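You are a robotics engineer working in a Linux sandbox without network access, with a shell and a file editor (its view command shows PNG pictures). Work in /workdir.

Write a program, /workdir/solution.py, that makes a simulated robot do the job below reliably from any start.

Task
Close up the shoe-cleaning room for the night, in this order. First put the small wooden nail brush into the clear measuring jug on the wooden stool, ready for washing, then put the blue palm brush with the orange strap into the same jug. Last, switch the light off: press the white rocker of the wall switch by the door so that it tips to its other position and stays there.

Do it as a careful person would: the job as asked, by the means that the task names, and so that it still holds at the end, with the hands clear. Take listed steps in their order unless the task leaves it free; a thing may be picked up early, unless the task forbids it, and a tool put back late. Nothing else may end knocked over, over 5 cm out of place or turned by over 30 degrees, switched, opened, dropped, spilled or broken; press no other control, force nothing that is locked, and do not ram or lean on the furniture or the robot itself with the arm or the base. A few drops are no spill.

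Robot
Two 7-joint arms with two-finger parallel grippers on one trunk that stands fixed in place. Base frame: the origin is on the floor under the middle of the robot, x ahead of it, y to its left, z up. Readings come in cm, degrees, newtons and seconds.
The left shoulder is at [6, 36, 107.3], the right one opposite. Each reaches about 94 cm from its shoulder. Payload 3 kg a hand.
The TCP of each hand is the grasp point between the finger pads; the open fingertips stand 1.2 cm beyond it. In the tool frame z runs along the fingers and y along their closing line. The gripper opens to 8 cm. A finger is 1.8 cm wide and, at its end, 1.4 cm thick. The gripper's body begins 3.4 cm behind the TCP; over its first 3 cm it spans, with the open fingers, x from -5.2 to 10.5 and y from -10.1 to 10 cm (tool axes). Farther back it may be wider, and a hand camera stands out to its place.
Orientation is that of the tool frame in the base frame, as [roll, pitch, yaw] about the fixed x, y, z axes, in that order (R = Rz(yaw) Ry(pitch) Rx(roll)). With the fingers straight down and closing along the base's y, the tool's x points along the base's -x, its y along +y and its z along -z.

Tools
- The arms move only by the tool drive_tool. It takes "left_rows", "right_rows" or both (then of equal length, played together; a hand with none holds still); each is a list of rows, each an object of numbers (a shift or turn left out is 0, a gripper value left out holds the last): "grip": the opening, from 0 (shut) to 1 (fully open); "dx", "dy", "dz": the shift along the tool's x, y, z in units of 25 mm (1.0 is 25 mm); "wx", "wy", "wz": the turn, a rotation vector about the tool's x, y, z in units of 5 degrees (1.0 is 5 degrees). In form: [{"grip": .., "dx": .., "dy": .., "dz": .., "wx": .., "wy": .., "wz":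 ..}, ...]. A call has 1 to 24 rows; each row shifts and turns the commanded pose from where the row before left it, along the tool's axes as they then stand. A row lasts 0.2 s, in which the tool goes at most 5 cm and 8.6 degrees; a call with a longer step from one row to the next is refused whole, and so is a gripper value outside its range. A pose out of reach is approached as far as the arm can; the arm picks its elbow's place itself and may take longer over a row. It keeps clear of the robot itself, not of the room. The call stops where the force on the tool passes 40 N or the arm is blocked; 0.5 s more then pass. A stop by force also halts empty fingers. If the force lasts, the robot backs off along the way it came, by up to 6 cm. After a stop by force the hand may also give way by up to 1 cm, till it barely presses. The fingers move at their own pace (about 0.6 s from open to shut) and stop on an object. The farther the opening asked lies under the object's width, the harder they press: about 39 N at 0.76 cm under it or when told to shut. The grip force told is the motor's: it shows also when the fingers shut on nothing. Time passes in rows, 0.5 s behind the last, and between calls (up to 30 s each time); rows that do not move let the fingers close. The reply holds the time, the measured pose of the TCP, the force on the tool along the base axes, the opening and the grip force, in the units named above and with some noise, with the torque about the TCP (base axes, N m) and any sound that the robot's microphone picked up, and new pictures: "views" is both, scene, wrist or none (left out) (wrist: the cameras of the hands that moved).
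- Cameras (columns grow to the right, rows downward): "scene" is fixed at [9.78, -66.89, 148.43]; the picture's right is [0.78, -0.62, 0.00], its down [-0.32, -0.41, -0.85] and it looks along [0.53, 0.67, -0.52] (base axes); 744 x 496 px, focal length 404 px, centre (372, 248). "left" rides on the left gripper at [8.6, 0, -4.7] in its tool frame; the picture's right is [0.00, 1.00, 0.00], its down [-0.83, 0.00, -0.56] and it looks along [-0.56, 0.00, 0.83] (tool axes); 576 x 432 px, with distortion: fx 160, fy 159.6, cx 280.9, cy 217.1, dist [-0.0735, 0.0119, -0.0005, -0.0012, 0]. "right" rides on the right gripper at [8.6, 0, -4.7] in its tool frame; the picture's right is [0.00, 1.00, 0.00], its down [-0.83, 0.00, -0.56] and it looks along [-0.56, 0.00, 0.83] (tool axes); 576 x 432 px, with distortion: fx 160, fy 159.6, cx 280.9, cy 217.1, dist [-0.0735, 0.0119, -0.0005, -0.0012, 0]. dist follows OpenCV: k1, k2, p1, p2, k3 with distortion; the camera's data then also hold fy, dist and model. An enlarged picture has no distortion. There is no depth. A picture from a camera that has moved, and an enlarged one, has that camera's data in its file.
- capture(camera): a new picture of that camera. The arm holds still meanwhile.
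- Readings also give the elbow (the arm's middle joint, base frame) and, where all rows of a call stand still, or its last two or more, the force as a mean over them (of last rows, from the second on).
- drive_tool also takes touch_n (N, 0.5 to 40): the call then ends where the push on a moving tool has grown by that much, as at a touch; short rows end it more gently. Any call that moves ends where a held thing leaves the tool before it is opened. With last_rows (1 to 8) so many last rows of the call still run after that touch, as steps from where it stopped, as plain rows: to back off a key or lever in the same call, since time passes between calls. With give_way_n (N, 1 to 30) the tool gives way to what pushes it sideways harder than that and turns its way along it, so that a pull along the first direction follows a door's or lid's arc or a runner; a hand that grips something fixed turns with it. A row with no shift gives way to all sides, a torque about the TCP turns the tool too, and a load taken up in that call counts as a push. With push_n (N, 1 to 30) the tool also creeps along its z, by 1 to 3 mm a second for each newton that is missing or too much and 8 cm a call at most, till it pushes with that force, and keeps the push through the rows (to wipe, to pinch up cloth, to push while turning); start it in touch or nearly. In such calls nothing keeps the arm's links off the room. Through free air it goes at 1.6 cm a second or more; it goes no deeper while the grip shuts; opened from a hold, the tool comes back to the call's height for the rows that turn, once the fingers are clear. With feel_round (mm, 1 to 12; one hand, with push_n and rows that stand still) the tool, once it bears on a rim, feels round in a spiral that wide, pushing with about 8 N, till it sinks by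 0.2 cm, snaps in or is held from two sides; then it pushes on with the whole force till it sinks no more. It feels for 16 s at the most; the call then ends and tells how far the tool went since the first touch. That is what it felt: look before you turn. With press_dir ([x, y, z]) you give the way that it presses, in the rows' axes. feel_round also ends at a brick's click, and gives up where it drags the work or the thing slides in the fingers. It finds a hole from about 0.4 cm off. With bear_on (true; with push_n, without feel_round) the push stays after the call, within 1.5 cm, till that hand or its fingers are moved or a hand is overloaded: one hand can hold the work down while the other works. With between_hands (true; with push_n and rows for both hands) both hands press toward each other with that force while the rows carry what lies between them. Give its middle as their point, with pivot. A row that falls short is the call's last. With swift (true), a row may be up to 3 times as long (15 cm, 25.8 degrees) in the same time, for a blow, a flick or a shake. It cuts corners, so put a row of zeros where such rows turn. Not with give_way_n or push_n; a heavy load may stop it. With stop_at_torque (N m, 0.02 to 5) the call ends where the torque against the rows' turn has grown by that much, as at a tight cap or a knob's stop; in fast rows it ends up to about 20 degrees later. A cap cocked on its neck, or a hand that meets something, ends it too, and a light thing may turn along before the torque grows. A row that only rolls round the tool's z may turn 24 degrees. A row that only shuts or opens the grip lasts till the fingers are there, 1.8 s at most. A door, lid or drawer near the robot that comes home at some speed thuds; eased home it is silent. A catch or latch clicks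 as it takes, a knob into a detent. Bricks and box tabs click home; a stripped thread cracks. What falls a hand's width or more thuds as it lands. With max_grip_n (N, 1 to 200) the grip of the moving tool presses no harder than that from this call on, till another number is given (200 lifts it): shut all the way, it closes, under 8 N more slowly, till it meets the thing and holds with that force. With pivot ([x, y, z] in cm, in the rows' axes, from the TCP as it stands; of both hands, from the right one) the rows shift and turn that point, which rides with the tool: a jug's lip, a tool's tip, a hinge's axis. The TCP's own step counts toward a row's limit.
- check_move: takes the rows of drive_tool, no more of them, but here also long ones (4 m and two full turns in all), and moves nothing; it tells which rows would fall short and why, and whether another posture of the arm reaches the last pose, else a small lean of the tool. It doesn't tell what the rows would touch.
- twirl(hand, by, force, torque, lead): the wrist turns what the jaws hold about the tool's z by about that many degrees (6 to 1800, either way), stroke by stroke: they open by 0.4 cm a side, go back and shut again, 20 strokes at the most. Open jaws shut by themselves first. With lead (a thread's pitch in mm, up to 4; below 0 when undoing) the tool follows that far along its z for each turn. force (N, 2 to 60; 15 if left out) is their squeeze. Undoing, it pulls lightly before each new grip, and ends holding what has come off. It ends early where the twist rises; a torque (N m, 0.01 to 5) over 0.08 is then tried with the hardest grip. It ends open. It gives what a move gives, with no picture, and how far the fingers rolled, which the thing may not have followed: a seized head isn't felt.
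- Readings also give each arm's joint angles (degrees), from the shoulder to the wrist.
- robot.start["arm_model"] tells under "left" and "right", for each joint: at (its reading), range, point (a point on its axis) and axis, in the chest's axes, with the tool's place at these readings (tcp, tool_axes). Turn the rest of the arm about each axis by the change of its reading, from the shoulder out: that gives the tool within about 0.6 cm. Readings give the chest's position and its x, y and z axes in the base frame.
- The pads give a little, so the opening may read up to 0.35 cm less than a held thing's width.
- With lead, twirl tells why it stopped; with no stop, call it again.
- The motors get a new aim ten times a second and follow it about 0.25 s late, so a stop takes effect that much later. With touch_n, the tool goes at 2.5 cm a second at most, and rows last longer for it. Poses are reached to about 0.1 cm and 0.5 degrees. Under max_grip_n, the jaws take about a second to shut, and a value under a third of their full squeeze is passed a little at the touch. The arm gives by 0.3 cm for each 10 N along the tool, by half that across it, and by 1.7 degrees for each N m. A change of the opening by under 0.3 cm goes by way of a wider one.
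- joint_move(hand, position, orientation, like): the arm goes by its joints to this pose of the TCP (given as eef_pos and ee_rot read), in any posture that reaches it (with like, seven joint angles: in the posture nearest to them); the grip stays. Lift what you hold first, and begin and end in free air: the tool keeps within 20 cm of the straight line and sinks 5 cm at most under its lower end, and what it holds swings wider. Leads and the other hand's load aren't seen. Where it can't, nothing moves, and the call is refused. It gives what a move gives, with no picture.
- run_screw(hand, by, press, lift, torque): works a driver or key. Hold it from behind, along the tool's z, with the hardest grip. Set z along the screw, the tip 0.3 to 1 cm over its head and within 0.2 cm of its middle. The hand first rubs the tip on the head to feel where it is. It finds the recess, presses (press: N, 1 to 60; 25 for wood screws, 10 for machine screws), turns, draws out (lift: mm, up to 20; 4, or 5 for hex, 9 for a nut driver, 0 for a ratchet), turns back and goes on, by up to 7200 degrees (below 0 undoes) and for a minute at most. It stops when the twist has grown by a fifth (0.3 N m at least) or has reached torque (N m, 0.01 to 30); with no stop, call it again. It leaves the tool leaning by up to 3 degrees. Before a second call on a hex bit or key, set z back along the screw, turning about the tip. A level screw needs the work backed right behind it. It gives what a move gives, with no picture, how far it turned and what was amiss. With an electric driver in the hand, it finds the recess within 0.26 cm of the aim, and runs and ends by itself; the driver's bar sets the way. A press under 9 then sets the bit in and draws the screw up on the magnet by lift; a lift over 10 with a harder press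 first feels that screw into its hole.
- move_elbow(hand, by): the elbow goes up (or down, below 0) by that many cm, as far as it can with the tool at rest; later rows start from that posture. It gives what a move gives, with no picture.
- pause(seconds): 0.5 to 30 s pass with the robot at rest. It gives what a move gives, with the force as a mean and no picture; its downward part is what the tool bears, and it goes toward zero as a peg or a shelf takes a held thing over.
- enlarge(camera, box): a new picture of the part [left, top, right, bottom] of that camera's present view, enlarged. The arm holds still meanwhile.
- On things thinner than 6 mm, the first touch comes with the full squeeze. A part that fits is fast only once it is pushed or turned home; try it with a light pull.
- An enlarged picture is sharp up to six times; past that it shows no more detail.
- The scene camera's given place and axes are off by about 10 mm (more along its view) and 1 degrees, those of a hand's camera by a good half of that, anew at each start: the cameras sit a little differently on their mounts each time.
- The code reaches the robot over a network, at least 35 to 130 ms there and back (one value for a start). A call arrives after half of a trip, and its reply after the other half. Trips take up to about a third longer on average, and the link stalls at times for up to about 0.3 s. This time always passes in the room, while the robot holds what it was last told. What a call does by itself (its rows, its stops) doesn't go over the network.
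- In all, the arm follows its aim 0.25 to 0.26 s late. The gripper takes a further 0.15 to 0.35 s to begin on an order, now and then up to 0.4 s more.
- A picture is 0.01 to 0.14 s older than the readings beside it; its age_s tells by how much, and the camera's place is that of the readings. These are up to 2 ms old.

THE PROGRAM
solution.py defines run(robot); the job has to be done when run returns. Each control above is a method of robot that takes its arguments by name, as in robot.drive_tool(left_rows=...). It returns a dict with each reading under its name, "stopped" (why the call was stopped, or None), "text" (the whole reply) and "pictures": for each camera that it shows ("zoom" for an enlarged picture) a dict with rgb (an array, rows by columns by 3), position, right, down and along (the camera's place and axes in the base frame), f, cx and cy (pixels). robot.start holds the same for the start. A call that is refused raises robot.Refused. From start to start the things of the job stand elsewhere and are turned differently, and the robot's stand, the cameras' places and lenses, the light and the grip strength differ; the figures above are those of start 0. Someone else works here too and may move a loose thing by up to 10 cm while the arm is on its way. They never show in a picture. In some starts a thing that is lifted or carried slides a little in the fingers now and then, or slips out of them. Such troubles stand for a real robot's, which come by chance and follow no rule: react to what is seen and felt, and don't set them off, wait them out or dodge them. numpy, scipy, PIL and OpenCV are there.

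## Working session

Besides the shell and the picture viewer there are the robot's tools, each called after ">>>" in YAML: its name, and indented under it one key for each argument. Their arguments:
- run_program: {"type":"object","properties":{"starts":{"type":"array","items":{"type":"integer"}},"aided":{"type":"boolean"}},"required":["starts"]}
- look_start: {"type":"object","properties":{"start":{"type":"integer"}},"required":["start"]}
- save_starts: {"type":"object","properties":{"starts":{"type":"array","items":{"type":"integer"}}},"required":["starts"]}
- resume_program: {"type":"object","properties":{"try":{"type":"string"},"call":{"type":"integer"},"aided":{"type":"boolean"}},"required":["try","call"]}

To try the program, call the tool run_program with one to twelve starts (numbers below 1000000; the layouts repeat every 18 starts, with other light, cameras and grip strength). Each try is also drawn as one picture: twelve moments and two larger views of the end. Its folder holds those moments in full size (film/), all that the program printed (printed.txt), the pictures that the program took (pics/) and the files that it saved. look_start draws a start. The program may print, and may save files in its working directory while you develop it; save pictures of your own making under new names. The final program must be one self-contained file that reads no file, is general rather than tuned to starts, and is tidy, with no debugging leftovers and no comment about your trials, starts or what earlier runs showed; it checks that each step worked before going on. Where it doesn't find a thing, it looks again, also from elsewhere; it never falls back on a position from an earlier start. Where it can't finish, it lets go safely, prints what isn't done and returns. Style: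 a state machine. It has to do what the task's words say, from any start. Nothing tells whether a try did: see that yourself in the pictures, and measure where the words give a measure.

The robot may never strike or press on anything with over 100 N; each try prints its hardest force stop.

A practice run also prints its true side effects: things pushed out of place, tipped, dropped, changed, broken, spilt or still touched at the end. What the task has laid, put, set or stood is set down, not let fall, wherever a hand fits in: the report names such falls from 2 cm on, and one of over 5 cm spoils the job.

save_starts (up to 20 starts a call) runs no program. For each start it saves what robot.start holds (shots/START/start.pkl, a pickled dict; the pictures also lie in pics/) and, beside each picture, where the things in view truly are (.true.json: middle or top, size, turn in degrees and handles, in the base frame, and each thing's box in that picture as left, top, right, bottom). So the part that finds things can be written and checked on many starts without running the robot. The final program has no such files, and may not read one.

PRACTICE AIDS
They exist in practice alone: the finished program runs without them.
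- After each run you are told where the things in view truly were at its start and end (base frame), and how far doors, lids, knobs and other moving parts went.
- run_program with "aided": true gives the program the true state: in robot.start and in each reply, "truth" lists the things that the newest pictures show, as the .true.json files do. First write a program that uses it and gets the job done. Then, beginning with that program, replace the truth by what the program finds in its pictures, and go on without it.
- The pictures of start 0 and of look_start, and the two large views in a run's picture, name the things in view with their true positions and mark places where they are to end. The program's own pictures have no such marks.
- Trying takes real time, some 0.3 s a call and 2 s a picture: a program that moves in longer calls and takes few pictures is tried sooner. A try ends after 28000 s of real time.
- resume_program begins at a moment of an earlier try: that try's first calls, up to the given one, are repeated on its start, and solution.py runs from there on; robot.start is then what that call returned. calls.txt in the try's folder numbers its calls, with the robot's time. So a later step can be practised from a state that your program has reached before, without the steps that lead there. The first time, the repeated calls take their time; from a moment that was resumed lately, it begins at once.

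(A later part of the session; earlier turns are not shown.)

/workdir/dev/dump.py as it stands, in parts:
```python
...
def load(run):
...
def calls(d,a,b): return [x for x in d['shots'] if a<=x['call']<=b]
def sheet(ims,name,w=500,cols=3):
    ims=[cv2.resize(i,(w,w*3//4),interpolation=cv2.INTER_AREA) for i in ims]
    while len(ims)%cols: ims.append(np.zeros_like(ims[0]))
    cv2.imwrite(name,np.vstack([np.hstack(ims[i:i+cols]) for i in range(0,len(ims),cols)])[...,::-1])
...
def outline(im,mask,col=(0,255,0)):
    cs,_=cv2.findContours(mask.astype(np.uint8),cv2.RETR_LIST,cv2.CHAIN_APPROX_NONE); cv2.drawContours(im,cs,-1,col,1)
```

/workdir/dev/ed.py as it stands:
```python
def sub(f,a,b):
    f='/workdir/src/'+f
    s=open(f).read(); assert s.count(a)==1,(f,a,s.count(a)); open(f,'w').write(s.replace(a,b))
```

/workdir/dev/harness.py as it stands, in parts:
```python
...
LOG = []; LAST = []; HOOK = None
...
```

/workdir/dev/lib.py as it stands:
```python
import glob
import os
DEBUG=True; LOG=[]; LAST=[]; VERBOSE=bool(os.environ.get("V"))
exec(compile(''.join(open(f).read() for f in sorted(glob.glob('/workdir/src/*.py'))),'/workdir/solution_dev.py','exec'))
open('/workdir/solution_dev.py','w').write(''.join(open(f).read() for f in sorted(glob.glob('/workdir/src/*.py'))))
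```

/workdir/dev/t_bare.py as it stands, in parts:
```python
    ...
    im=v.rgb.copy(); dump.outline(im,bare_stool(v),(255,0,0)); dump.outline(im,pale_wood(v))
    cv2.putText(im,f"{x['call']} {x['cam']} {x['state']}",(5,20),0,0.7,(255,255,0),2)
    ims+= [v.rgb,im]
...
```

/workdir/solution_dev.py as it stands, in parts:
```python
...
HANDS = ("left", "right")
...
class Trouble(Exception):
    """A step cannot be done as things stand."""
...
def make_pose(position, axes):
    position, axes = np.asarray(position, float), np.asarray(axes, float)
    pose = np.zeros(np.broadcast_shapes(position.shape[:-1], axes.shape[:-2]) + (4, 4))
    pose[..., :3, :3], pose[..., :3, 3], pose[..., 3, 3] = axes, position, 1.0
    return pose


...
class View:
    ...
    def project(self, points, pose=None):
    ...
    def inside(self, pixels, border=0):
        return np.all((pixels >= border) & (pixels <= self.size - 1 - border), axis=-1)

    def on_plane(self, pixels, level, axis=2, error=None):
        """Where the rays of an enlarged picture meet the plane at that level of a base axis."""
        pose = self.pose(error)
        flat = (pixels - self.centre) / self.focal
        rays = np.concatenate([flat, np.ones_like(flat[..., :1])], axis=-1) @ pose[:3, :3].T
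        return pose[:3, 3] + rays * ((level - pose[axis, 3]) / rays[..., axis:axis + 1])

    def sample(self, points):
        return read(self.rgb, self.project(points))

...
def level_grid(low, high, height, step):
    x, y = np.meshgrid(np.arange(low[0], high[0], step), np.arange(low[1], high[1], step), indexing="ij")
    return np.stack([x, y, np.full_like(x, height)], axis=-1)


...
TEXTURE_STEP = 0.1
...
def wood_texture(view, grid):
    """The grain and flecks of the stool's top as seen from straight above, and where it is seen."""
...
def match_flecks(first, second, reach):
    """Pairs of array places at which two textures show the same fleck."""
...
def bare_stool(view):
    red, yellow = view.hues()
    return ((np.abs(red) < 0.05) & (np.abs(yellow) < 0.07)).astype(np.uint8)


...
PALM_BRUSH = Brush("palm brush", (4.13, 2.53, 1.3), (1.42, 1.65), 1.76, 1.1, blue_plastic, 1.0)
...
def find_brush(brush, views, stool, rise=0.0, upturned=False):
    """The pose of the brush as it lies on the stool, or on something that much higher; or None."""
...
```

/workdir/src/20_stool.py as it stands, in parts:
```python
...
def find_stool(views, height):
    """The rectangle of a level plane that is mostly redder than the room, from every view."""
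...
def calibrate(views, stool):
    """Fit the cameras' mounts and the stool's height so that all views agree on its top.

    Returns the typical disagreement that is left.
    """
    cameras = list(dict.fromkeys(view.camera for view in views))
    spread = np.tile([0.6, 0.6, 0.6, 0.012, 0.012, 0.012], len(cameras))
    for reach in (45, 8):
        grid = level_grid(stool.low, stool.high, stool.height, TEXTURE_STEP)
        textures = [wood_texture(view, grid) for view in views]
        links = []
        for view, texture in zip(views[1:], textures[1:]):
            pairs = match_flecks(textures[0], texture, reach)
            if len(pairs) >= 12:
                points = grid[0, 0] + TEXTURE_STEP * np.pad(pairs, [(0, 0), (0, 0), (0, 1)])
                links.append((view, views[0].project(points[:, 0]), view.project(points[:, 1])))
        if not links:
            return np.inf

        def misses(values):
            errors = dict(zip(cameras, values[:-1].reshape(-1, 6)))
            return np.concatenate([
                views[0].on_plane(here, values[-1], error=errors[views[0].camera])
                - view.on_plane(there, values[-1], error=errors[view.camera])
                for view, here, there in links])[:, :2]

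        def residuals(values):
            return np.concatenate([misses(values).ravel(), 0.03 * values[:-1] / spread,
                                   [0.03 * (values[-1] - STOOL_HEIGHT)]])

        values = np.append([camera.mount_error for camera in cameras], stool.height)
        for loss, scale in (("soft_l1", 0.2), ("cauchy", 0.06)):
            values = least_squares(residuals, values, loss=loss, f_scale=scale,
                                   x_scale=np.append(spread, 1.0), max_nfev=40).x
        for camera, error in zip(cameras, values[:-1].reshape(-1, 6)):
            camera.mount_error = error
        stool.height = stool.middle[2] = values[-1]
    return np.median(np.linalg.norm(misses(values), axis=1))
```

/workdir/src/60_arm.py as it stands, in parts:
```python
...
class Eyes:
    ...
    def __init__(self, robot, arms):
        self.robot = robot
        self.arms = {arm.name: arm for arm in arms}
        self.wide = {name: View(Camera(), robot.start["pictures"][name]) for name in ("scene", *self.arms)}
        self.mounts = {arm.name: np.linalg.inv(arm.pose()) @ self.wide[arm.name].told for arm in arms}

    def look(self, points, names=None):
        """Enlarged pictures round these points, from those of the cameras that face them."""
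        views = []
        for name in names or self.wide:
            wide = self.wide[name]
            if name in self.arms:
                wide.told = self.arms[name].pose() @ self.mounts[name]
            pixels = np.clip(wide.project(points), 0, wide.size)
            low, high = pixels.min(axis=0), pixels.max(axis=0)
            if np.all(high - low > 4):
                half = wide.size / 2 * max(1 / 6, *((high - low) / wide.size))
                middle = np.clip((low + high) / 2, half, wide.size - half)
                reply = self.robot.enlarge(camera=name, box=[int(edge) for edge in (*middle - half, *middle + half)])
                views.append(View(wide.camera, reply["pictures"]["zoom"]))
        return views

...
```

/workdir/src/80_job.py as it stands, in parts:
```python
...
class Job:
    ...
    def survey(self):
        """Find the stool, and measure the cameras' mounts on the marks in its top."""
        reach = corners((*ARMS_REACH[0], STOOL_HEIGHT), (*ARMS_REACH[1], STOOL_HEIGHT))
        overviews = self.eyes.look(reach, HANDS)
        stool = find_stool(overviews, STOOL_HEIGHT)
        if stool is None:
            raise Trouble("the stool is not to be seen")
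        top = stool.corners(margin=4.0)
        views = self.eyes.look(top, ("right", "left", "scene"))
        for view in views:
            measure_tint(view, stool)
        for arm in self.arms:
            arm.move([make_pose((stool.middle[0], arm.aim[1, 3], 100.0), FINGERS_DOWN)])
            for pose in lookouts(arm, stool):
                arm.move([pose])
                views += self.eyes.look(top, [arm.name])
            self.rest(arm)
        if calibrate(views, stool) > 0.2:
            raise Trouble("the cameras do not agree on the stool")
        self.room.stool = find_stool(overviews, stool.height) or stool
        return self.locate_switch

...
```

View /tmp/a.png

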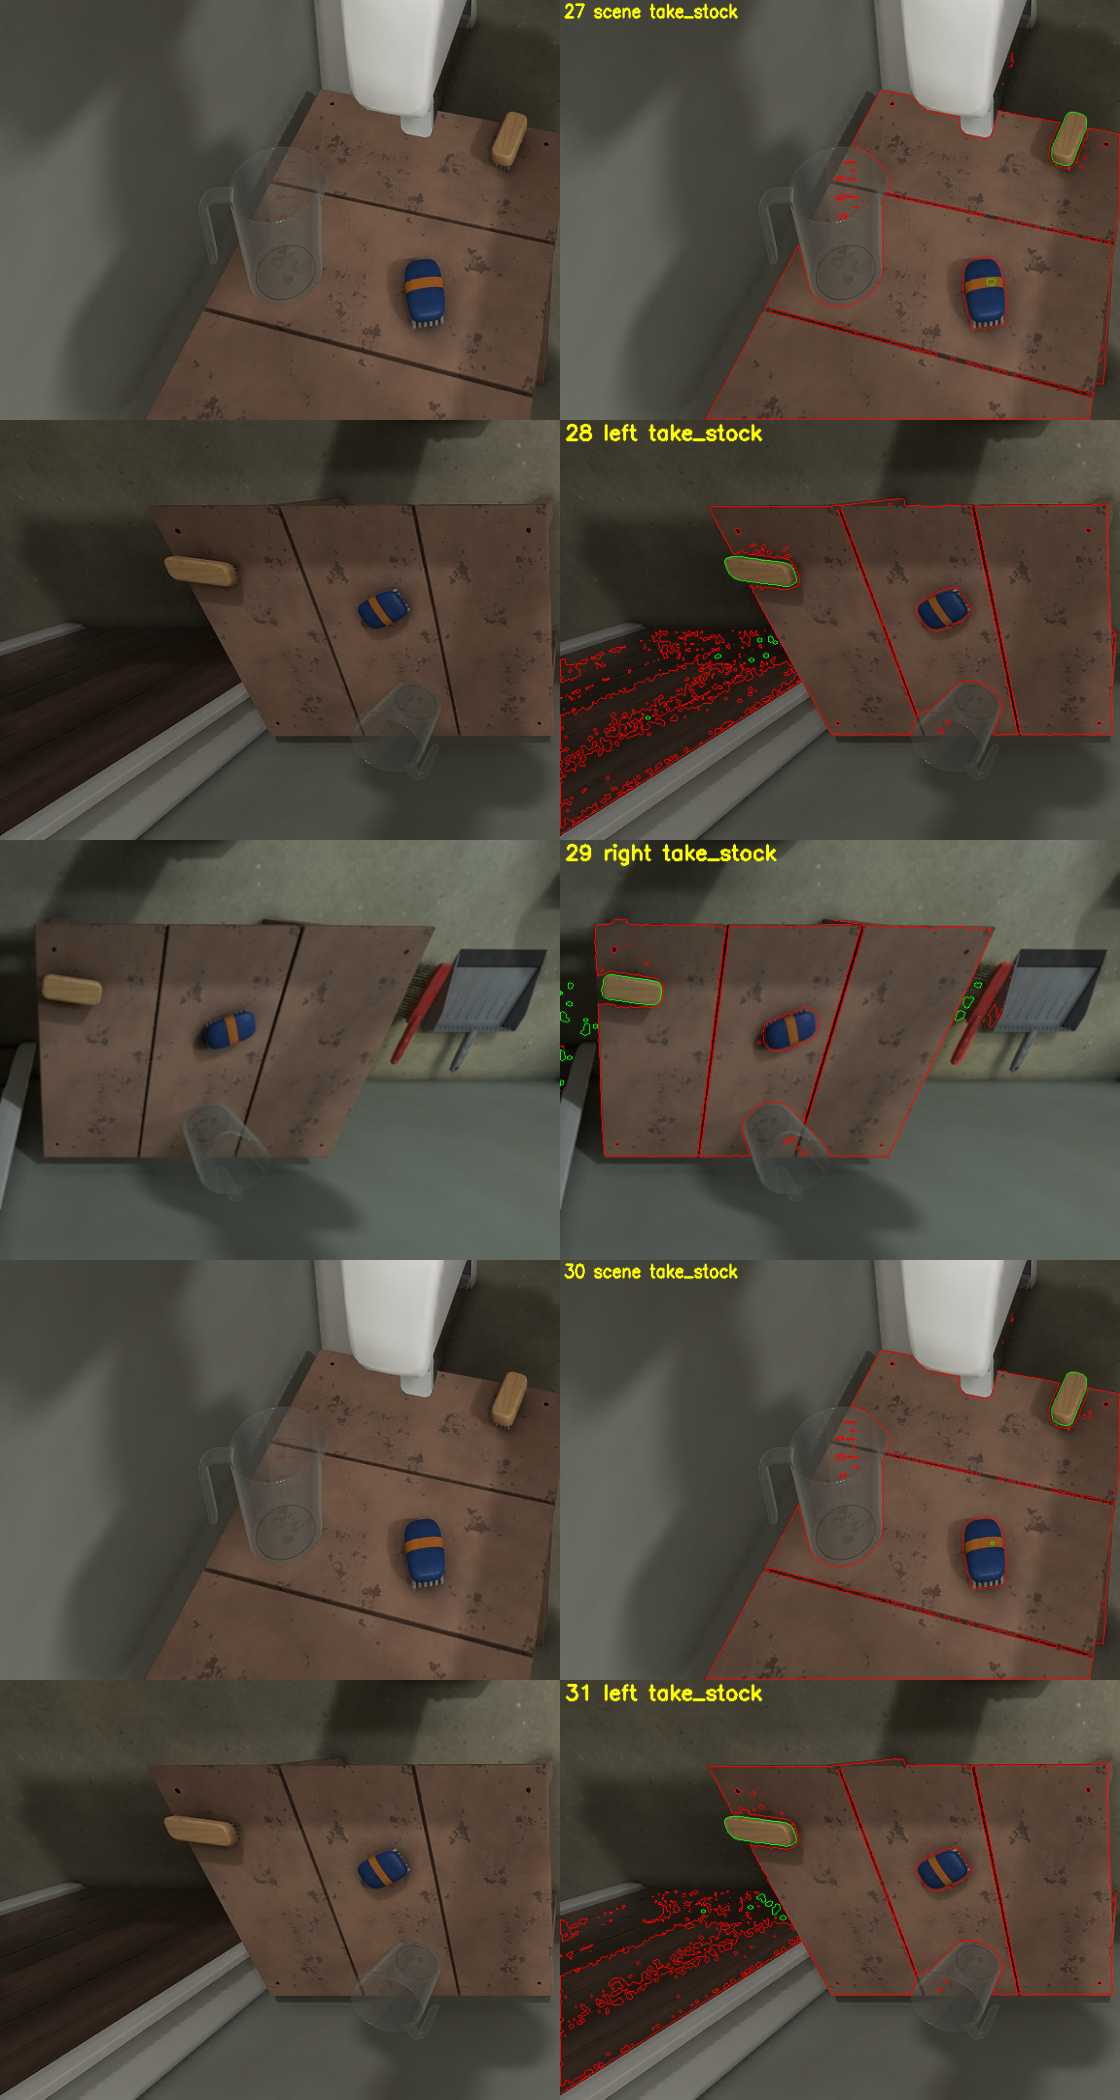

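```bash
cd /workdir/dev && cat > t_cal.py <<'E'
import dump,lib,sys,glob,os,numpy as np,cv2
from lib import *
np.set_printoptions(precision=2,suppress=True,linewidth=200)
runs=sorted(r for p in sys.argv[1:] for r in glob.glob(f'/workdir/runs/{p}*') if os.path.exists(r+'/dump.pkl'))
for r in runs:
    d=dump.load(os.path.basename(r))
    sv=[x for x in d['shots'] if x['state']=='survey']
    views=[x['view'] for x in sv[2:9]]
    got={k:c.mount_error.copy() for k,c in d['C'].items()}
    S=d['S']
    grid=level_grid(S.low,S.high,S.height,TEXTURE_STEP)
    out=[]
    for reach,zero in ((45,True),(8,False)):
        for k,c in d['C'].items(): c.mount_error=np.zeros(6) if zero else got[k]
        tex=[wood_texture(v,grid) for v in views]
        P=[match_flecks(tex[0],t,reach) for t in tex[1:]]
        out.append([len(p) for p in P])
        if zero: sh=np.median(P[1][:,1]-P[1][:,0],axis=0)/10 if len(P[1]) else None
    print(os.path.basename(r),out,'scene shift',sh,'err',got['scene'][:3],np.degrees(got['scene'][3:]))
E
python t_cal.py 020 019
```

```text
019_start45 [[116, 107, 115, 125, 141, 127], [133, 130, 132, 139, 136, 137]] scene shift [-1.51 -2.53] err [-1.95  0.15 -0.39] [-0.88  0.4  -0.41]
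019_start46 [[124, 109, 126, 130, 128, 129], [148, 132, 144, 150, 149, 149]] scene shift [ 1.59 -0.32] err [-1.   -0.88 -0.2 ] [-0.46 -0.04 -0.37]
019_start47 [[131, 102, 112, 126, 124, 131], [143, 98, 117, 146, 147, 147]] scene shift [-1.02  2.26] err [0.47 0.39 1.13] [ 0.49 -0.22 -0.09]
019_start48 [[114, 84, 111, 109, 117, 120], [122, 102, 118, 121, 123, 121]] scene shift [-1.52  0.  ] err [-0.25  0.01 -0.89] [ 0.07  0.66 -0.16]
019_start49 [[146, 136, 123, 140, 143, 140], [140, 142, 120, 139, 137, 141]] scene shift [-0.87  0.88] err [-0.63  0.4   0.09] [-0.14  0.71 -1.4 ]
019_start50 [[126, 105, 113, 122, 135, 124], [136, 110, 120, 128, 134, 133]] scene shift [-0.2  0.2] err [-0.85 -0.27 -0.36] [-0.16  0.37 -0.7 ]
019_start51 [[123, 105, 114, 123, 123, 124], [135, 113, 116, 127, 130, 130]] scene shift [-0.93 -0.54] err [ 0.35  0.31 -0.67] [0.04 0.04 0.75]
019_start52 [[156, 129, 149, 164, 170, 162], [170, 141, 162, 170, 168, 170]] scene shift [0.72 0.31] err [ 0.89  0.34 -0.18] [ 0.46 -0.39 -0.68]
019_start53 [[127, 119, 107, 128, 119, 128], [130, 128, 106, 124, 116, 131]] scene shift [-1.54 -0.17] err [-0.39  0.25  0.09] [0.6  0.41 0.17]
020_start55 [[146, 129, 135, 139, 147, 143], [159, 135, 144, 157, 160, 157]] scene shift [0.87 0.25] err [ 0.09 -0.2   0.34] [-0.09 -0.96  0.19]
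020_start57 [[129, 44, 113, 118, 116, 110], [156, 28, 145, 157, 161, 155]] scene shift [0.2  0.48] err [15.34  2.52 -0.26] [ 1.11 -5.6   2.25]
020_start62 [[130, 125, 132, 139, 147, 136], [156, 147, 144, 153, 157, 152]] scene shift [-0.73 -0.37] err [-0.96 -0.2  -0.18] [0.17 0.12 0.47]
020_start64 [[109, 107, 101, 109, 119, 130], [133, 117, 125, 129, 133, 132]] scene shift [ 1.31 -1.2 ] err [-0.15 -0.64 -0.48] [-0.19 -0.87 -0.54]
020_start70 [[142, 122, 135, 143, 139, 143], [159, 147, 154, 161, 159, 160]] scene shift [-2.38  0.65] err [-0.21 -0.32 -0.18] [-0.03  0.02  1.13]
020_start71 [[136, 122, 116, 120, 127, 129], [125, 113, 107, 115, 107, 121]] scene shift [-2.22  1.55] err [-0.72  0.21 -1.07] [0.39 1.76 0.03]
```

```bash
cd /workdir/dev && cat > t_cal2.py <<'E'
import dump,lib,sys,glob,os,numpy as np,cv2
from lib import *
np.set_printoptions(precision=2,suppress=True,linewidth=200)
d=dump.load(sys.argv[1])
sv=[x for x in d['shots'] if x['state']=='survey']
print([(x['cam'],x['call']) for x in sv])
views=[x['view'] for x in sv[2:9]]
S=d['S']
for k,c in d['C'].items(): c.mount_error=np.zeros(6)
grid=level_grid(S.low,S.high,S.height,TEXTURE_STEP)
tex=[wood_texture(v,grid) for v in views]
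P=match_flecks(tex[0],tex[2],45)
a=views[0].sample(grid).copy(); b=views[2].sample(grid).copy()
for (r,c),(r2,c2) in P:
    cv2.circle(a,(int(c),int(r)),2,(255,0,0),-1); cv2.line(b,(int(c),int(r)),(int(c2),int(r2)),(0,255,0),1); cv2.circle(b,(int(c2),int(r2)),2,(255,0,0),-1)
dump.outline(b,tex[2][1],(255,255,0))
dump.sheet([views[2].rgb,views[0].rgb,b,a],'/tmp/a.png',640,2)
print((P[:,1]-P[:,0]).T/10)
E
python t_cal2.py 020_start57
```

```text
[('left', 1), ('right', 2), ('right', 3), ('left', 4), ('scene', 5), ('left', 8), ('left', 10), ('right', 14), ('right', 16)]
[[-1.78 -1.58  1.32  1.12  1.18  1.36 -0.96 -1.92 -0.92 -0.94 -2.64  4.31  2.05 -3.07 -0.52  1.02  1.21 -2.83  2.72  3.17  3.26 -4.13  3.6  -0.51 -0.52  0.9  -3.71  3.25 -4.03 -1.6  -3.53  0.93
   3.82  3.95  2.47 -1.97 -4.3  -1.57  2.64  3.3   2.84 -3.33 -3.51  1.23]
 [ 0.64  0.36  0.66  0.6   0.36  0.46  0.61  0.43  0.65  0.34  0.65  0.47  0.67  0.31  0.73 -4.21  0.6   0.32  0.62  0.6   1.26  0.62  0.98  0.42  0.63  0.61  0.65  0.5   0.38  0.28  0.43  0.31
   0.63  0.37  0.47  3.42 -1.58  0.32  0.58  0.38  0.29  0.41  0.31  0.63]]
```

View /tmp/a.png

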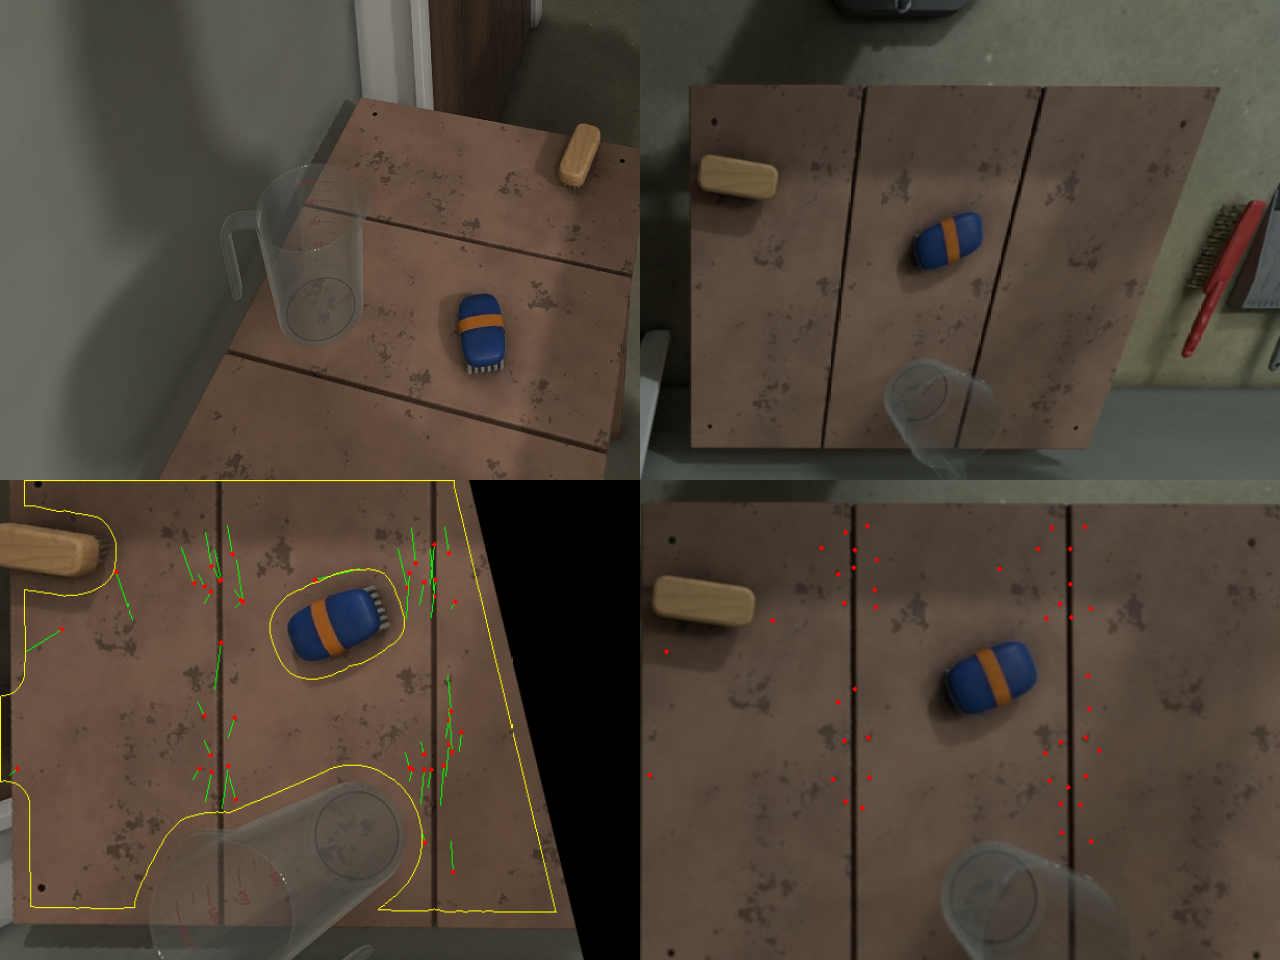

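```bash
cd /workdir/dev && cat ed.py && cp -r ../src src_v3 && python - <<'E'
from ed import sub
sub('20_stool.py','''    Returns the typical disagreement that is left.
    """
    cameras = list(dict.fromkeys(view.camera for view in views))
    spread = np.tile([0.6, 0.6, 0.6, 0.012, 0.012, 0.012], len(cameras))
    for reach in (45, 8):
''','''    Returns the cameras that then do.
    """
    cameras = list(dict.fromkeys(view.camera for view in views))
    spread = np.tile([0.6, 0.6, 0.6, 0.012, 0.012, 0.012], len(cameras))
    for camera in cameras:
        camera.mount_error = np.zeros(6)
    for reach in (110, 20, 8):
''')
sub('20_stool.py','''        if not links:
            return np.inf

        def misses(values):
            errors = dict(zip(cameras, values[:-1].reshape(-1, 6)))
            return np.concatenate([
                views[0].on_plane(here, values[-1], error=errors[views[0].camera])
                - view.on_plane(there, values[-1], error=errors[view.camera])
                for view, here, there in links])[:, :2]

        def residuals(values):
            return np.concatenate([misses(values).ravel(), 0.03 * values[:-1] / spread,
''','''        if not links:
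            return set()

        def misses(values):
            errors = dict(zip(cameras, values[:-1].reshape(-1, 6)))
            return [views[0].on_plane(here, values[-1], error=errors[views[0].camera])
                    - view.on_plane(there, values[-1], error=errors[view.camera]) for view, here, there in links]

        def residuals(values):
            return np.concatenate([np.vstack(misses(values))[:, :2].ravel(), 0.03 * values[:-1] / spread,
''')
sub('20_stool.py','''    return np.median(np.linalg.norm(misses(values), axis=1))
''','''    if DEBUG: LOG.append(('cal', [(len(m), int(np.sum(np.linalg.norm(m, axis=1) < 0.15))) for m in misses(values)], values.round(3).tolist()))
    return {link[0].camera for link, miss in zip(links, misses(values))
            if np.sum(np.linalg.norm(miss, axis=1) < 0.15) >= 25}
''')
E
cat > t_cal3.py <<'E'
# recalibrate all dumps, with extra mount error added to what the cameras tell
import dump,lib,sys,glob,os,time,numpy as np,cv2
from lib import *
np.set_printoptions(precision=2,suppress=True,linewidth=200)
extra=float(sys.argv[1]); rng=np.random.default_rng(0)
runs=sorted(r for p in sys.argv[2:] for r in glob.glob(f'/workdir/runs/{p}*') if os.path.exists(r+'/dump.pkl'))
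for r in runs:
    d=dump.load(os.path.basename(r))
    sv=[x for x in d['shots'] if x['state']=='survey']
    views=[x['view'] for x in sv[2:9]]
    for k,c in d['C'].items():
        e=rng.normal(size=6)*np.array([.6,.6,.9,.01,.01,.01])*extra*(1 if k=='scene' else .6)
        for x in d['shots']:
            if x['cam']==k: x['view'].told=x['view'].told@make_pose(e[:3],Rotation.from_rotvec(e[3:]).as_matrix())
        c.mount_error=np.zeros(6)
    S=find_stool([x['view'] for x in sv[:2]],50.0)
    t0=time.process_time(); ok=calibrate(views,S); dt=time.process_time()-t0
    # how far each camera's ray to the palm brush's middle passes by it
    errs={}
    ts=[x for x in d['shots'] if x['state']=='take_stock'][:3]
    pose=find_brush(PALM_BRUSH,[x['view'] for x in ts],S); T=ts[0]['T'].get('blue palm brush') or ts[1]['T'].get('blue palm brush')
    print(os.path.basename(r),len(ok),f'{dt:.1f}s',[l for l in LOG if l[0]=='cal'][-1][1],round(S.height,2),None if pose is None else pose[:2,3]-T['centre'][:2],d['C']['scene'].mount_error[:3]); LOG.clear()
E
python t_cal3.py 0 020 019; python t_cal3.py 1.5 020 019
```

```text
def sub(f,a,b):
    f='/workdir/src/'+f
    s=open(f).read(); assert s.count(a)==1,(f,a,s.count(a)); open(f,'w').write(s.replace(a,b))
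019_start45 3 3.3s [(129, 125), (128, 126), (130, 125), (137, 131), (136, 131), (134, 129)] 49.95 [0.1  0.28] [-1.95  0.15 -0.39]
019_start46 3 3.1s [(138, 134), (123, 118), (135, 131), (138, 130), (141, 137), (137, 135)] 50.14 [-0.04  0.08] [-0.98 -0.86 -0.19]
019_start47 3 3.0s [(136, 129), (92, 87), (113, 107), (135, 130), (139, 135), (140, 131)] 49.81 [ 0.07 -0.09] [0.44 0.36 1.14]
019_start48 3 3.0s [(121, 118), (99, 97), (118, 116), (123, 121), (123, 120), (123, 123)] 49.76 [0.06 0.06] [-0.26 -0.03 -0.87]
019_start49 3 3.1s [(138, 135), (143, 143), (118, 116), (150, 145), (135, 131), (145, 142)] 50.14 [-0.02  0.04] [-0.63  0.4   0.09]
019_start50 3 2.9s [(143, 143), (117, 117), (130, 125), (137, 135), (145, 144), (137, 131)] 50.09 [-0.02 -0.1 ] [-0.83 -0.27 -0.35]
019_start51 3 2.9s [(128, 127), (106, 103), (115, 113), (126, 121), (127, 123), (128, 123)] 50.25 [-0.1  -0.02] [ 0.38  0.32 -0.67]
019_start52 3 3.2s [(157, 154), (135, 131), (153, 147), (159, 154), (155, 152), (160, 157)] 49.72 [0.01 0.08] [ 0.9   0.32 -0.18]
019_start53 3 2.9s [(119, 117), (118, 118), (99, 93), (115, 112), (106, 105), (120, 119)] 49.82 [0.03 0.07] [-0.39  0.27  0.09]
020_start55 3 3.0s [(141, 138), (124, 123), (133, 131), (139, 136), (144, 142), (140, 137)] 50.09 [-0.08 -0.07] [ 0.09 -0.2   0.34]
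020_start57 3 3.3s [(141, 138), (92, 91), (132, 129), (144, 143), (145, 143), (144, 142)] 49.99 [0.02 0.03] [-0.27 -0.28  0.39]
020_start62 3 2.9s [(147, 145), (140, 137), (138, 134), (146, 143), (154, 150), (146, 142)] 49.91 [-0.    0.06] [-0.94 -0.21 -0.19]
020_start64 3 2.9s [(126, 124), (112, 110), (119, 115), (126, 120), (127, 126), (128, 126)] 50.09 [-0.08 -0.02] [-0.13 -0.68 -0.48]
020_start70 3 3.4s [(146, 145), (132, 129), (148, 143), (147, 142), (147, 142), (148, 141)] 49.95 [-0.05  0.09] [-0.21 -0.31 -0.18]
020_start71 3 2.9s [(119, 115), (113, 112), (106, 101), (114, 110), (108, 106), (116, 114)] 50.08 [0.   0.04] [-0.72  0.21 -1.07]
019_start45 3 3.2s [(147, 140), (142, 140), (146, 143), (153, 144), (153, 148), (150, 142)] 49.95 [0.1  0.28] [-2.13  0.27 -1.24]
019_start46 3 2.9s [(137, 133), (123, 118), (133, 129), (138, 130), (138, 134), (137, 135)] 50.14 [-0.04  0.08] [-1.34 -1.82  0.03]
019_start47 3 2.8s [(123, 120), (76, 69), (99, 97), (126, 120), (128, 124), (126, 123)] 49.81 [ 0.07 -0.09] [1.06 0.39 0.02]
019_start48 3 2.9s [(118, 114), (117, 112), (126, 122), (130, 121), (133, 128), (132, 129)] 49.76 [0.08 0.07] [ 0.85 -0.38 -1.45]
019_start49 3 3.0s [(135, 134), (141, 139), (120, 118), (135, 131), (132, 129), (137, 135)] 50.14 [-0.02  0.04] [-1.55  1.02 -2.32]
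019_start50 3 3.0s [(115, 115), (97, 96), (105, 101), (108, 108), (115, 114), (112, 109)] 50.09 [-0.02 -0.1 ] [-0.59 -1.67  0.23]
019_start51 3 2.9s [(123, 122), (101, 100), (111, 108), (120, 117), (123, 121), (122, 118)] 50.26 [-0.1  -0.02] [ 2.33 -0.1   0.1 ]
019_start52 3 3.1s [(148, 146), (121, 119), (146, 141), (149, 146), (149, 147), (149, 148)] 49.72 [0.01 0.08] [2.18 0.07 0.55]
019_start53 3 2.8s [(123, 122), (121, 121), (110, 104), (125, 120), (111, 110), (127, 125)] 49.84 [0.03 0.07] [-0.69  0.58  2.69]
020_start55 3 2.9s [(139, 136), (124, 123), (131, 129), (138, 136), (146, 142), (139, 136)] 50.09 [-0.09 -0.07] [ 0.54  0.02 -2.12]
020_start57 3 3.2s [(132, 130), (89, 89), (127, 125), (134, 133), (144, 142), (133, 131)] 49.99 [0.02 0.03] [-0.09  0.63 -0.43]
020_start62 3 3.1s [(149, 146), (139, 134), (139, 136), (146, 142), (147, 143), (146, 141)] 49.91 [-0.01  0.06] [-0.49 -0.72  0.7 ]
020_start64 2 3.2s [(118, 116), (114, 110), (119, 113), (119, 118), (120, 118)] 50.09 None [ 0. -0.  0.]
020_start70 3 3.2s [(139, 138), (128, 125), (138, 132), (142, 137), (139, 134), (141, 134)] 49.95 [-0.05  0.09] [1.   0.74 2.17]
020_start71 3 3.0s [(122, 118), (118, 116), (111, 109), (118, 115), (121, 117), (121, 117)] 50.09 [-0.    0.03] [-1.69  1.   -2.16]
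```

```bash
cd /workdir/dev && python - <<'E'
from ed import sub
sub('60_arm.py','''        self.mounts = {arm.name: np.linalg.inv(arm.pose()) @ self.wide[arm.name].told for arm in arms}
''','''        self.mounts = {arm.name: np.linalg.inv(arm.pose()) @ self.wide[arm.name].told for arm in arms}
        self.trusted = []  # the names of the cameras whose mounts have been measured
''')
sub('60_arm.py','''for name in names or self.wide:''','''for name in names or self.trusted:''')
sub('80_job.py','''        if calibrate(views, stool) > 0.2:
            raise Trouble("the cameras do not agree on the stool")
''','''        agreeing = calibrate(views, stool)
        self.eyes.trusted = [name for name, wide in self.eyes.wide.items() if wide.camera in agreeing]
        if not set(HANDS) <= set(self.eyes.trusted):
            raise Trouble("the hands' cameras do not agree on the stool")
''')
E
cd ..; W=250 ./lg.sh 020_start70 'TROUBLE|!|close_in|grasp cost|brush \[|DROP|drop' | head -60
```

```text
[37s c35]      nail brush [ 52.87 -17.41  52.47] up 1.0 err [-0.13  0.09] 0.1 true z 51.7 0
[37s c35]      palm brush [43.04 10.19 51.72] up 1.0 err [-0.06  0.09] -0.8 true z 51.4 0
[46s c39]      grasp cost 1.9 [ 52.85 -16.03  52.37] tilt 15
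[46s c39]      nail brush [ 52.87 -17.41  52.47] up 1.0 err [-0.13  0.09] 0.1 true z 51.7 0
[46s c39]      palm brush [43.04 10.19 51.72] up 1.0 err [-0.06  0.09] -0.8 true z 51.4 0
[58s c53] close_in cpu 3.4 left [52.88, -16.12, 52.24] [-180.0, 14.9, 91.0] w 6.71 q [ 34  89  17  64 -15  19 -43] aimerr [-0.06 -0.02  0.02]
[58s c53]      nail brush [ 52.97 -17.48  52.32] up 1.0 err [-0.03  0.02] 0.1 true z 51.7 0
[58s c53]      palm brush [43.04 10.19 51.72] up 1.0 err [-0.06  0.09] -0.8 true z 51.4 0
[62s c55]      palm brush [43.04 10.19 51.72] up 1.0 err [-0.06  0.09] -0.8 true z 51.5 0
[62s c56] EXP drop nail brush [51.2   3.74 67.45] 18.79266639706845 0.4139547103357244 0.33745296929264124
[68s c58]    ! drive_tool None thud {'left': ([51.16, 5.06, 70.9], 4.23)}
[75s c69]      nail brush [46.89  2.64 51.82] up 0.01 err [-0.71  0.04] -0.2 true z 51.8 90
[75s c69]      palm brush [42.94 10.29 51.72] up 1.0 err [-0.06  0.09] -0.4 true z 51.5 0
[83s c73]      grasp cost 0.8 [46.09  2.64 51.72] tilt 0
[83s c73]      nail brush [46.89  2.64 51.82] up 0.01 err [-0.71  0.04] -0.2 true z 51.8 90
[83s c73]      palm brush [42.94 10.29 51.72] up 1.0 err [-0.06  0.09] -0.4 true z 51.5 0
[95s c87]    ! drive_tool stopped in row 6 (left hand): the force on the tool changed by as much as was asked; the commanded pose now lies on the row's line, as far along as the tool got None {'left': ([46.22, 2.59, 54.07], 6.25)}
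[95s c87]   TROUBLE Trouble("the fingers did not get round the nail brush: stopped in row 6 (left hand): the force on the tool changed by as much as was asked; the commanded pose now lies on the row's line, as far along as the tool got")
[95s c87] close_in cpu 3.4 left [46.22, 2.59, 54.07] [180.0, -0.1, 89.8] w 6.25 q [ 33  67   3 108 -26   6 -30] aimerr [0. 0. 0.]
[95s c87]      nail brush [46.96  2.6  51.9 ] up 0.03 err [-0.84 -0.  ] -0.1 true z 51.7 77
[95s c87]      palm brush [42.94 10.29 51.72] up 1.0 err [-0.06  0.09] -0.4 true z 51.5 0
[96s c88]      nail brush [46.96  2.6  51.9 ] up 0.03 err [-0.84 -0.  ] -0.1 true z 51.7 77
[96s c88]      palm brush [42.94 10.29 51.72] up 1.0 err [-0.06  0.09] -0.4 true z 51.5 0
[100s c98]      nail brush [47.14  2.6  51.92] up -0.03 err [-0.66 -0.  ] -1.0 true z 51.7 77
[100s c98]      palm brush [42.94 10.28 51.72] up 1.0 err [-0.06  0.08] -0.3 true z 51.5 0
[108s c102]      grasp cost 1.2 [46.34  2.61 51.87] tilt 15
[108s c102]      nail brush [47.14  2.6  51.92] up -0.03 err [-0.66 -0.  ] -1.0 true z 51.7 77
[108s c102]      palm brush [42.94 10.28 51.72] up 1.0 err [-0.06  0.08] -0.3 true z 51.5 0
[120s c116]    ! drive_tool stopped in row 6 (left hand): the force on the tool changed by as much as was asked; the commanded pose now lies on the row's line, as far along as the tool got None {'left': ([46.24, 2.61, 54.22], 6.27)}
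[120s c116]   TROUBLE Trouble("the fingers did not get round the nail brush: stopped in row 6 (left hand): the force on the tool changed by as much as was asked; the commanded pose now lies on the row's line, as far along as the tool got")
[120s c116] close_in cpu 3.4 left [46.24, 2.61, 54.22] [179.9, -14.6, 89.0] w 6.27 q [ 39  67   0 102 -31  24 -22] aimerr [0. 0. 0.]
[120s c116]      nail brush [47.2   2.59 51.97] up -0.09 err [-0.6  -0.01] -0.7 true z 51.7 77
[120s c116]      palm brush [42.94 10.28 51.72] up 1.0 err [-0.06  0.08] -0.3 true z 51.5 0
[121s c117]      nail brush [47.2   2.59 51.97] up -0.09 err [-0.6  -0.01] -0.7 true z 51.7 77
[121s c117]      palm brush [42.94 10.28 51.72] up 1.0 err [-0.06  0.08] -0.3 true z 51.5 0
[127s c127]      nail brush [47.12  2.62 51.93] up -0.03 err [-0.68  0.02] -1.3 true z 51.7 77
[127s c127]      palm brush [42.92 10.28 51.75] up 1.0 err [-0.08  0.08] 0.1 true z 51.5 0
[135s c131]      grasp cost 1.3 [46.32  2.64 51.87] tilt 15
[135s c131]      nail brush [47.12  2.62 51.93] up -0.03 err [-0.68  0.02] -1.3 true z 51.7 77
[135s c131]      palm brush [42.92 10.28 51.75] up 1.0 err [-0.08  0.08] 0.1 true z 51.5 0
[147s c145]    ! drive_tool stopped in row 6 (left hand): the force on the tool changed by as much as was asked; the commanded pose now lies on the row's line, as far along as the tool got None {'left': ([46.5, 2.53, 54.16], 6.27)}
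[147s c145]   TROUBLE Trouble("the fingers did not get round the nail brush: stopped in row 6 (left hand): the force on the tool changed by as much as was asked; the commanded pose now lies on the row's line, as far along as the tool got")
[147s c145] close_in cpu 3.3 left [46.5, 2.53, 54.16] [179.9, 14.6, 89.4] w 6.27 q [ 19  70  11 110 -28  -7 -40] aimerr [0. 0. 0.]
[147s c145]      nail brush [47.18  2.57 51.9 ] up -0.08 err [-0.62 -0.03] -1.0 true z 51.7 77
[147s c145]      palm brush [42.92 10.28 51.75] up 1.0 err [-0.08  0.08] 0.1 true z 51.5 0
[148s c146]      nail brush [47.18  2.57 51.9 ] up -0.08 err [-0.62 -0.03] -1.0 true z 51.7 77
[148s c146]      palm brush [42.92 10.28 51.75] up 1.0 err [-0.08  0.08] 0.1 true z 51.5 0
[153s c156]      nail brush [47.13  2.65 51.93] up -0.03 err [-0.67  0.05] -1.5 true z 51.7 77
[153s c156]      palm brush [42.95 10.29 51.72] up 1.0 err [-0.05  0.09] -0.0 true z 51.5 0
[161s c160]      grasp cost 1.6 [46.33  2.67 51.87] tilt 15
[161s c160]      nail brush [47.13  2.65 51.93] up -0.03 err [-0.67  0.05] -1.5 true z 51.7 77
[161s c160]      palm brush [42.95 10.29 51.72] up 1.0 err [-0.05  0.09] -0.0 true z 51.5 0
[173s c174]    ! drive_tool stopped in row 6 (left hand): the force on the tool changed by as much as was asked; the commanded pose now lies on the row's line, as far along as the tool got None {'left': ([46.4, 2.59, 54.2], 6.27)}
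[173s c174]   TROUBLE Trouble("the fingers did not get round the nail brush: stopped in row 6 (left hand): the force on the tool changed by as much as was asked; the commanded pose now lies on the row's line, as far along as the tool got")
[173s c174] close_in cpu 3.6 left [46.4, 2.59, 54.2] [-179.9, -15.1, 98.4] w 6.27 q [ 36  67   3 100 -30  27 -15] aimerr [0. 0. 0.]
[173s c174]      nail brush [47.19  2.58 51.95] up -0.1 err [-0.61 -0.02] -1.4 true z 51.7 77
[173s c174]      palm brush [42.95 10.29 51.72] up 1.0 err [-0.05  0.09] -0.0 true z 51.5 0
[174s c175]      nail brush [47.19  2.58 51.95] up -0.1 err [-0.61 -0.02] -1.4 true z 51.7 77
[174s c175]      palm brush [42.95 10.29 51.72] up 1.0 err [-0.05  0.09] -0.0 true z 51.5 0
[178s c185]      nail brush [47.12  2.59 51.97] up -0.03 err [-0.68 -0.01] -1.6 true z 51.7 77
```

```bash
cd /workdir/dev && grep -lE 'up -?0\.[0-4]' ../runs/0{1,2}*/log.txt; for f in $(grep -lE 'up -?0\.[0-4]' ../runs/0{1,2}*/log.txt); do echo $f; grep -E 'up -?0\.[0-4]' $f | head -2 | cut -c1-200; done; python - <<'E'
import dump,lib,sys,numpy as np,cv2
from lib import *
d=dump.load('020_start70'); ims=[]
for x in dump.calls(d,63,65)+dump.calls(d,77,79)+dump.calls(d,84,86):
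    v=x['view']; c=np.array([47.3,2.6,52]); p=v.project(c); s=np.linalg.norm(v.project(c+[0,8,0])-p); s=max(s,np.linalg.norm(v.project(c+[8,0,0])-p))
    if not v.inside(p): continue
    M=np.array([[200/s,0,240-200/s*p[0]],[0,200/s,180-200/s*p[1]]])
    im=cv2.warpAffine((255*(v.rgb/255.)**0.7).astype(np.uint8),M,(480,360)); m=cv2.warpAffine(bare_stool(v),M,(480,360))
    dump.outline(im,m,(255,0,0)); cv2.putText(im,f"{x['call']} {x['cam']} {x['state']}",(5,20),0,0.7,(255,255,0),2); ims.append(im)
dump.sheet(ims,'/tmp/a.png',480,3)
E
```

```text
../runs/012_start2/log.txt
../runs/020_start55/log.txt
../runs/020_start62/log.txt
../runs/020_start64/log.txt
../runs/020_start70/log.txt
../runs/020_start71/log.txt
../runs/012_start2/log.txt
[96s c81]      nail brush [38.78  0.31 52.03] up 0.02 err [ 0.08 -0.69] 0.4 true z 51.7 77
[120s c93]      nail brush [38.78  0.31 52.03] up 0.02 err [ 0.08 -0.69] 0.4 true z 51.7 77
../runs/020_start55/log.txt
[79s c70]      nail brush [ 54.43 -23.08  52.01] up 0.02 err [0.73 0.22] 1.1 true z 51.7 77
[88s c74]      nail brush [ 54.43 -23.08  52.01] up 0.02 err [0.73 0.22] 1.1 true z 51.7 77
../runs/020_start62/log.txt
[77s c70]      nail brush [ 54.25 -20.43  51.86] up 0.02 err [0.45 0.67] 1.6 true z 51.7 77
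[86s c74]      nail brush [ 54.25 -20.43  51.86] up 0.02 err [0.45 0.67] 1.6 true z 51.7 77
../runs/020_start64/log.txt
[81s c71]      nail brush [69.21  9.5  51.99] up 0.01 err [ 0.51 -0.4 ] 1.3 true z 51.7 77
[90s c76]      nail brush [69.21  9.5  51.99] up 0.01 err [ 0.51 -0.4 ] 1.3 true z 51.7 77
../runs/020_start70/log.txt
[75s c69]      nail brush [46.89  2.64 51.82] up 0.01 err [-0.71  0.04] -0.2 true z 51.8 90
[83s c73]      nail brush [46.89  2.64 51.82] up 0.01 err [-0.71  0.04] -0.2 true z 51.8 90
../runs/020_start71/log.txt
[224s c221]      palm brush [ 37.09 -19.1   52.47] up -0.01 err [-0.11  0.1 ] -0.2 true z 52.4 83
[232s c225]      palm brush [ 37.09 -19.1   52.47] up -0.01 err [-0.11  0.1 ] -0.2 true z 52.4 83
```

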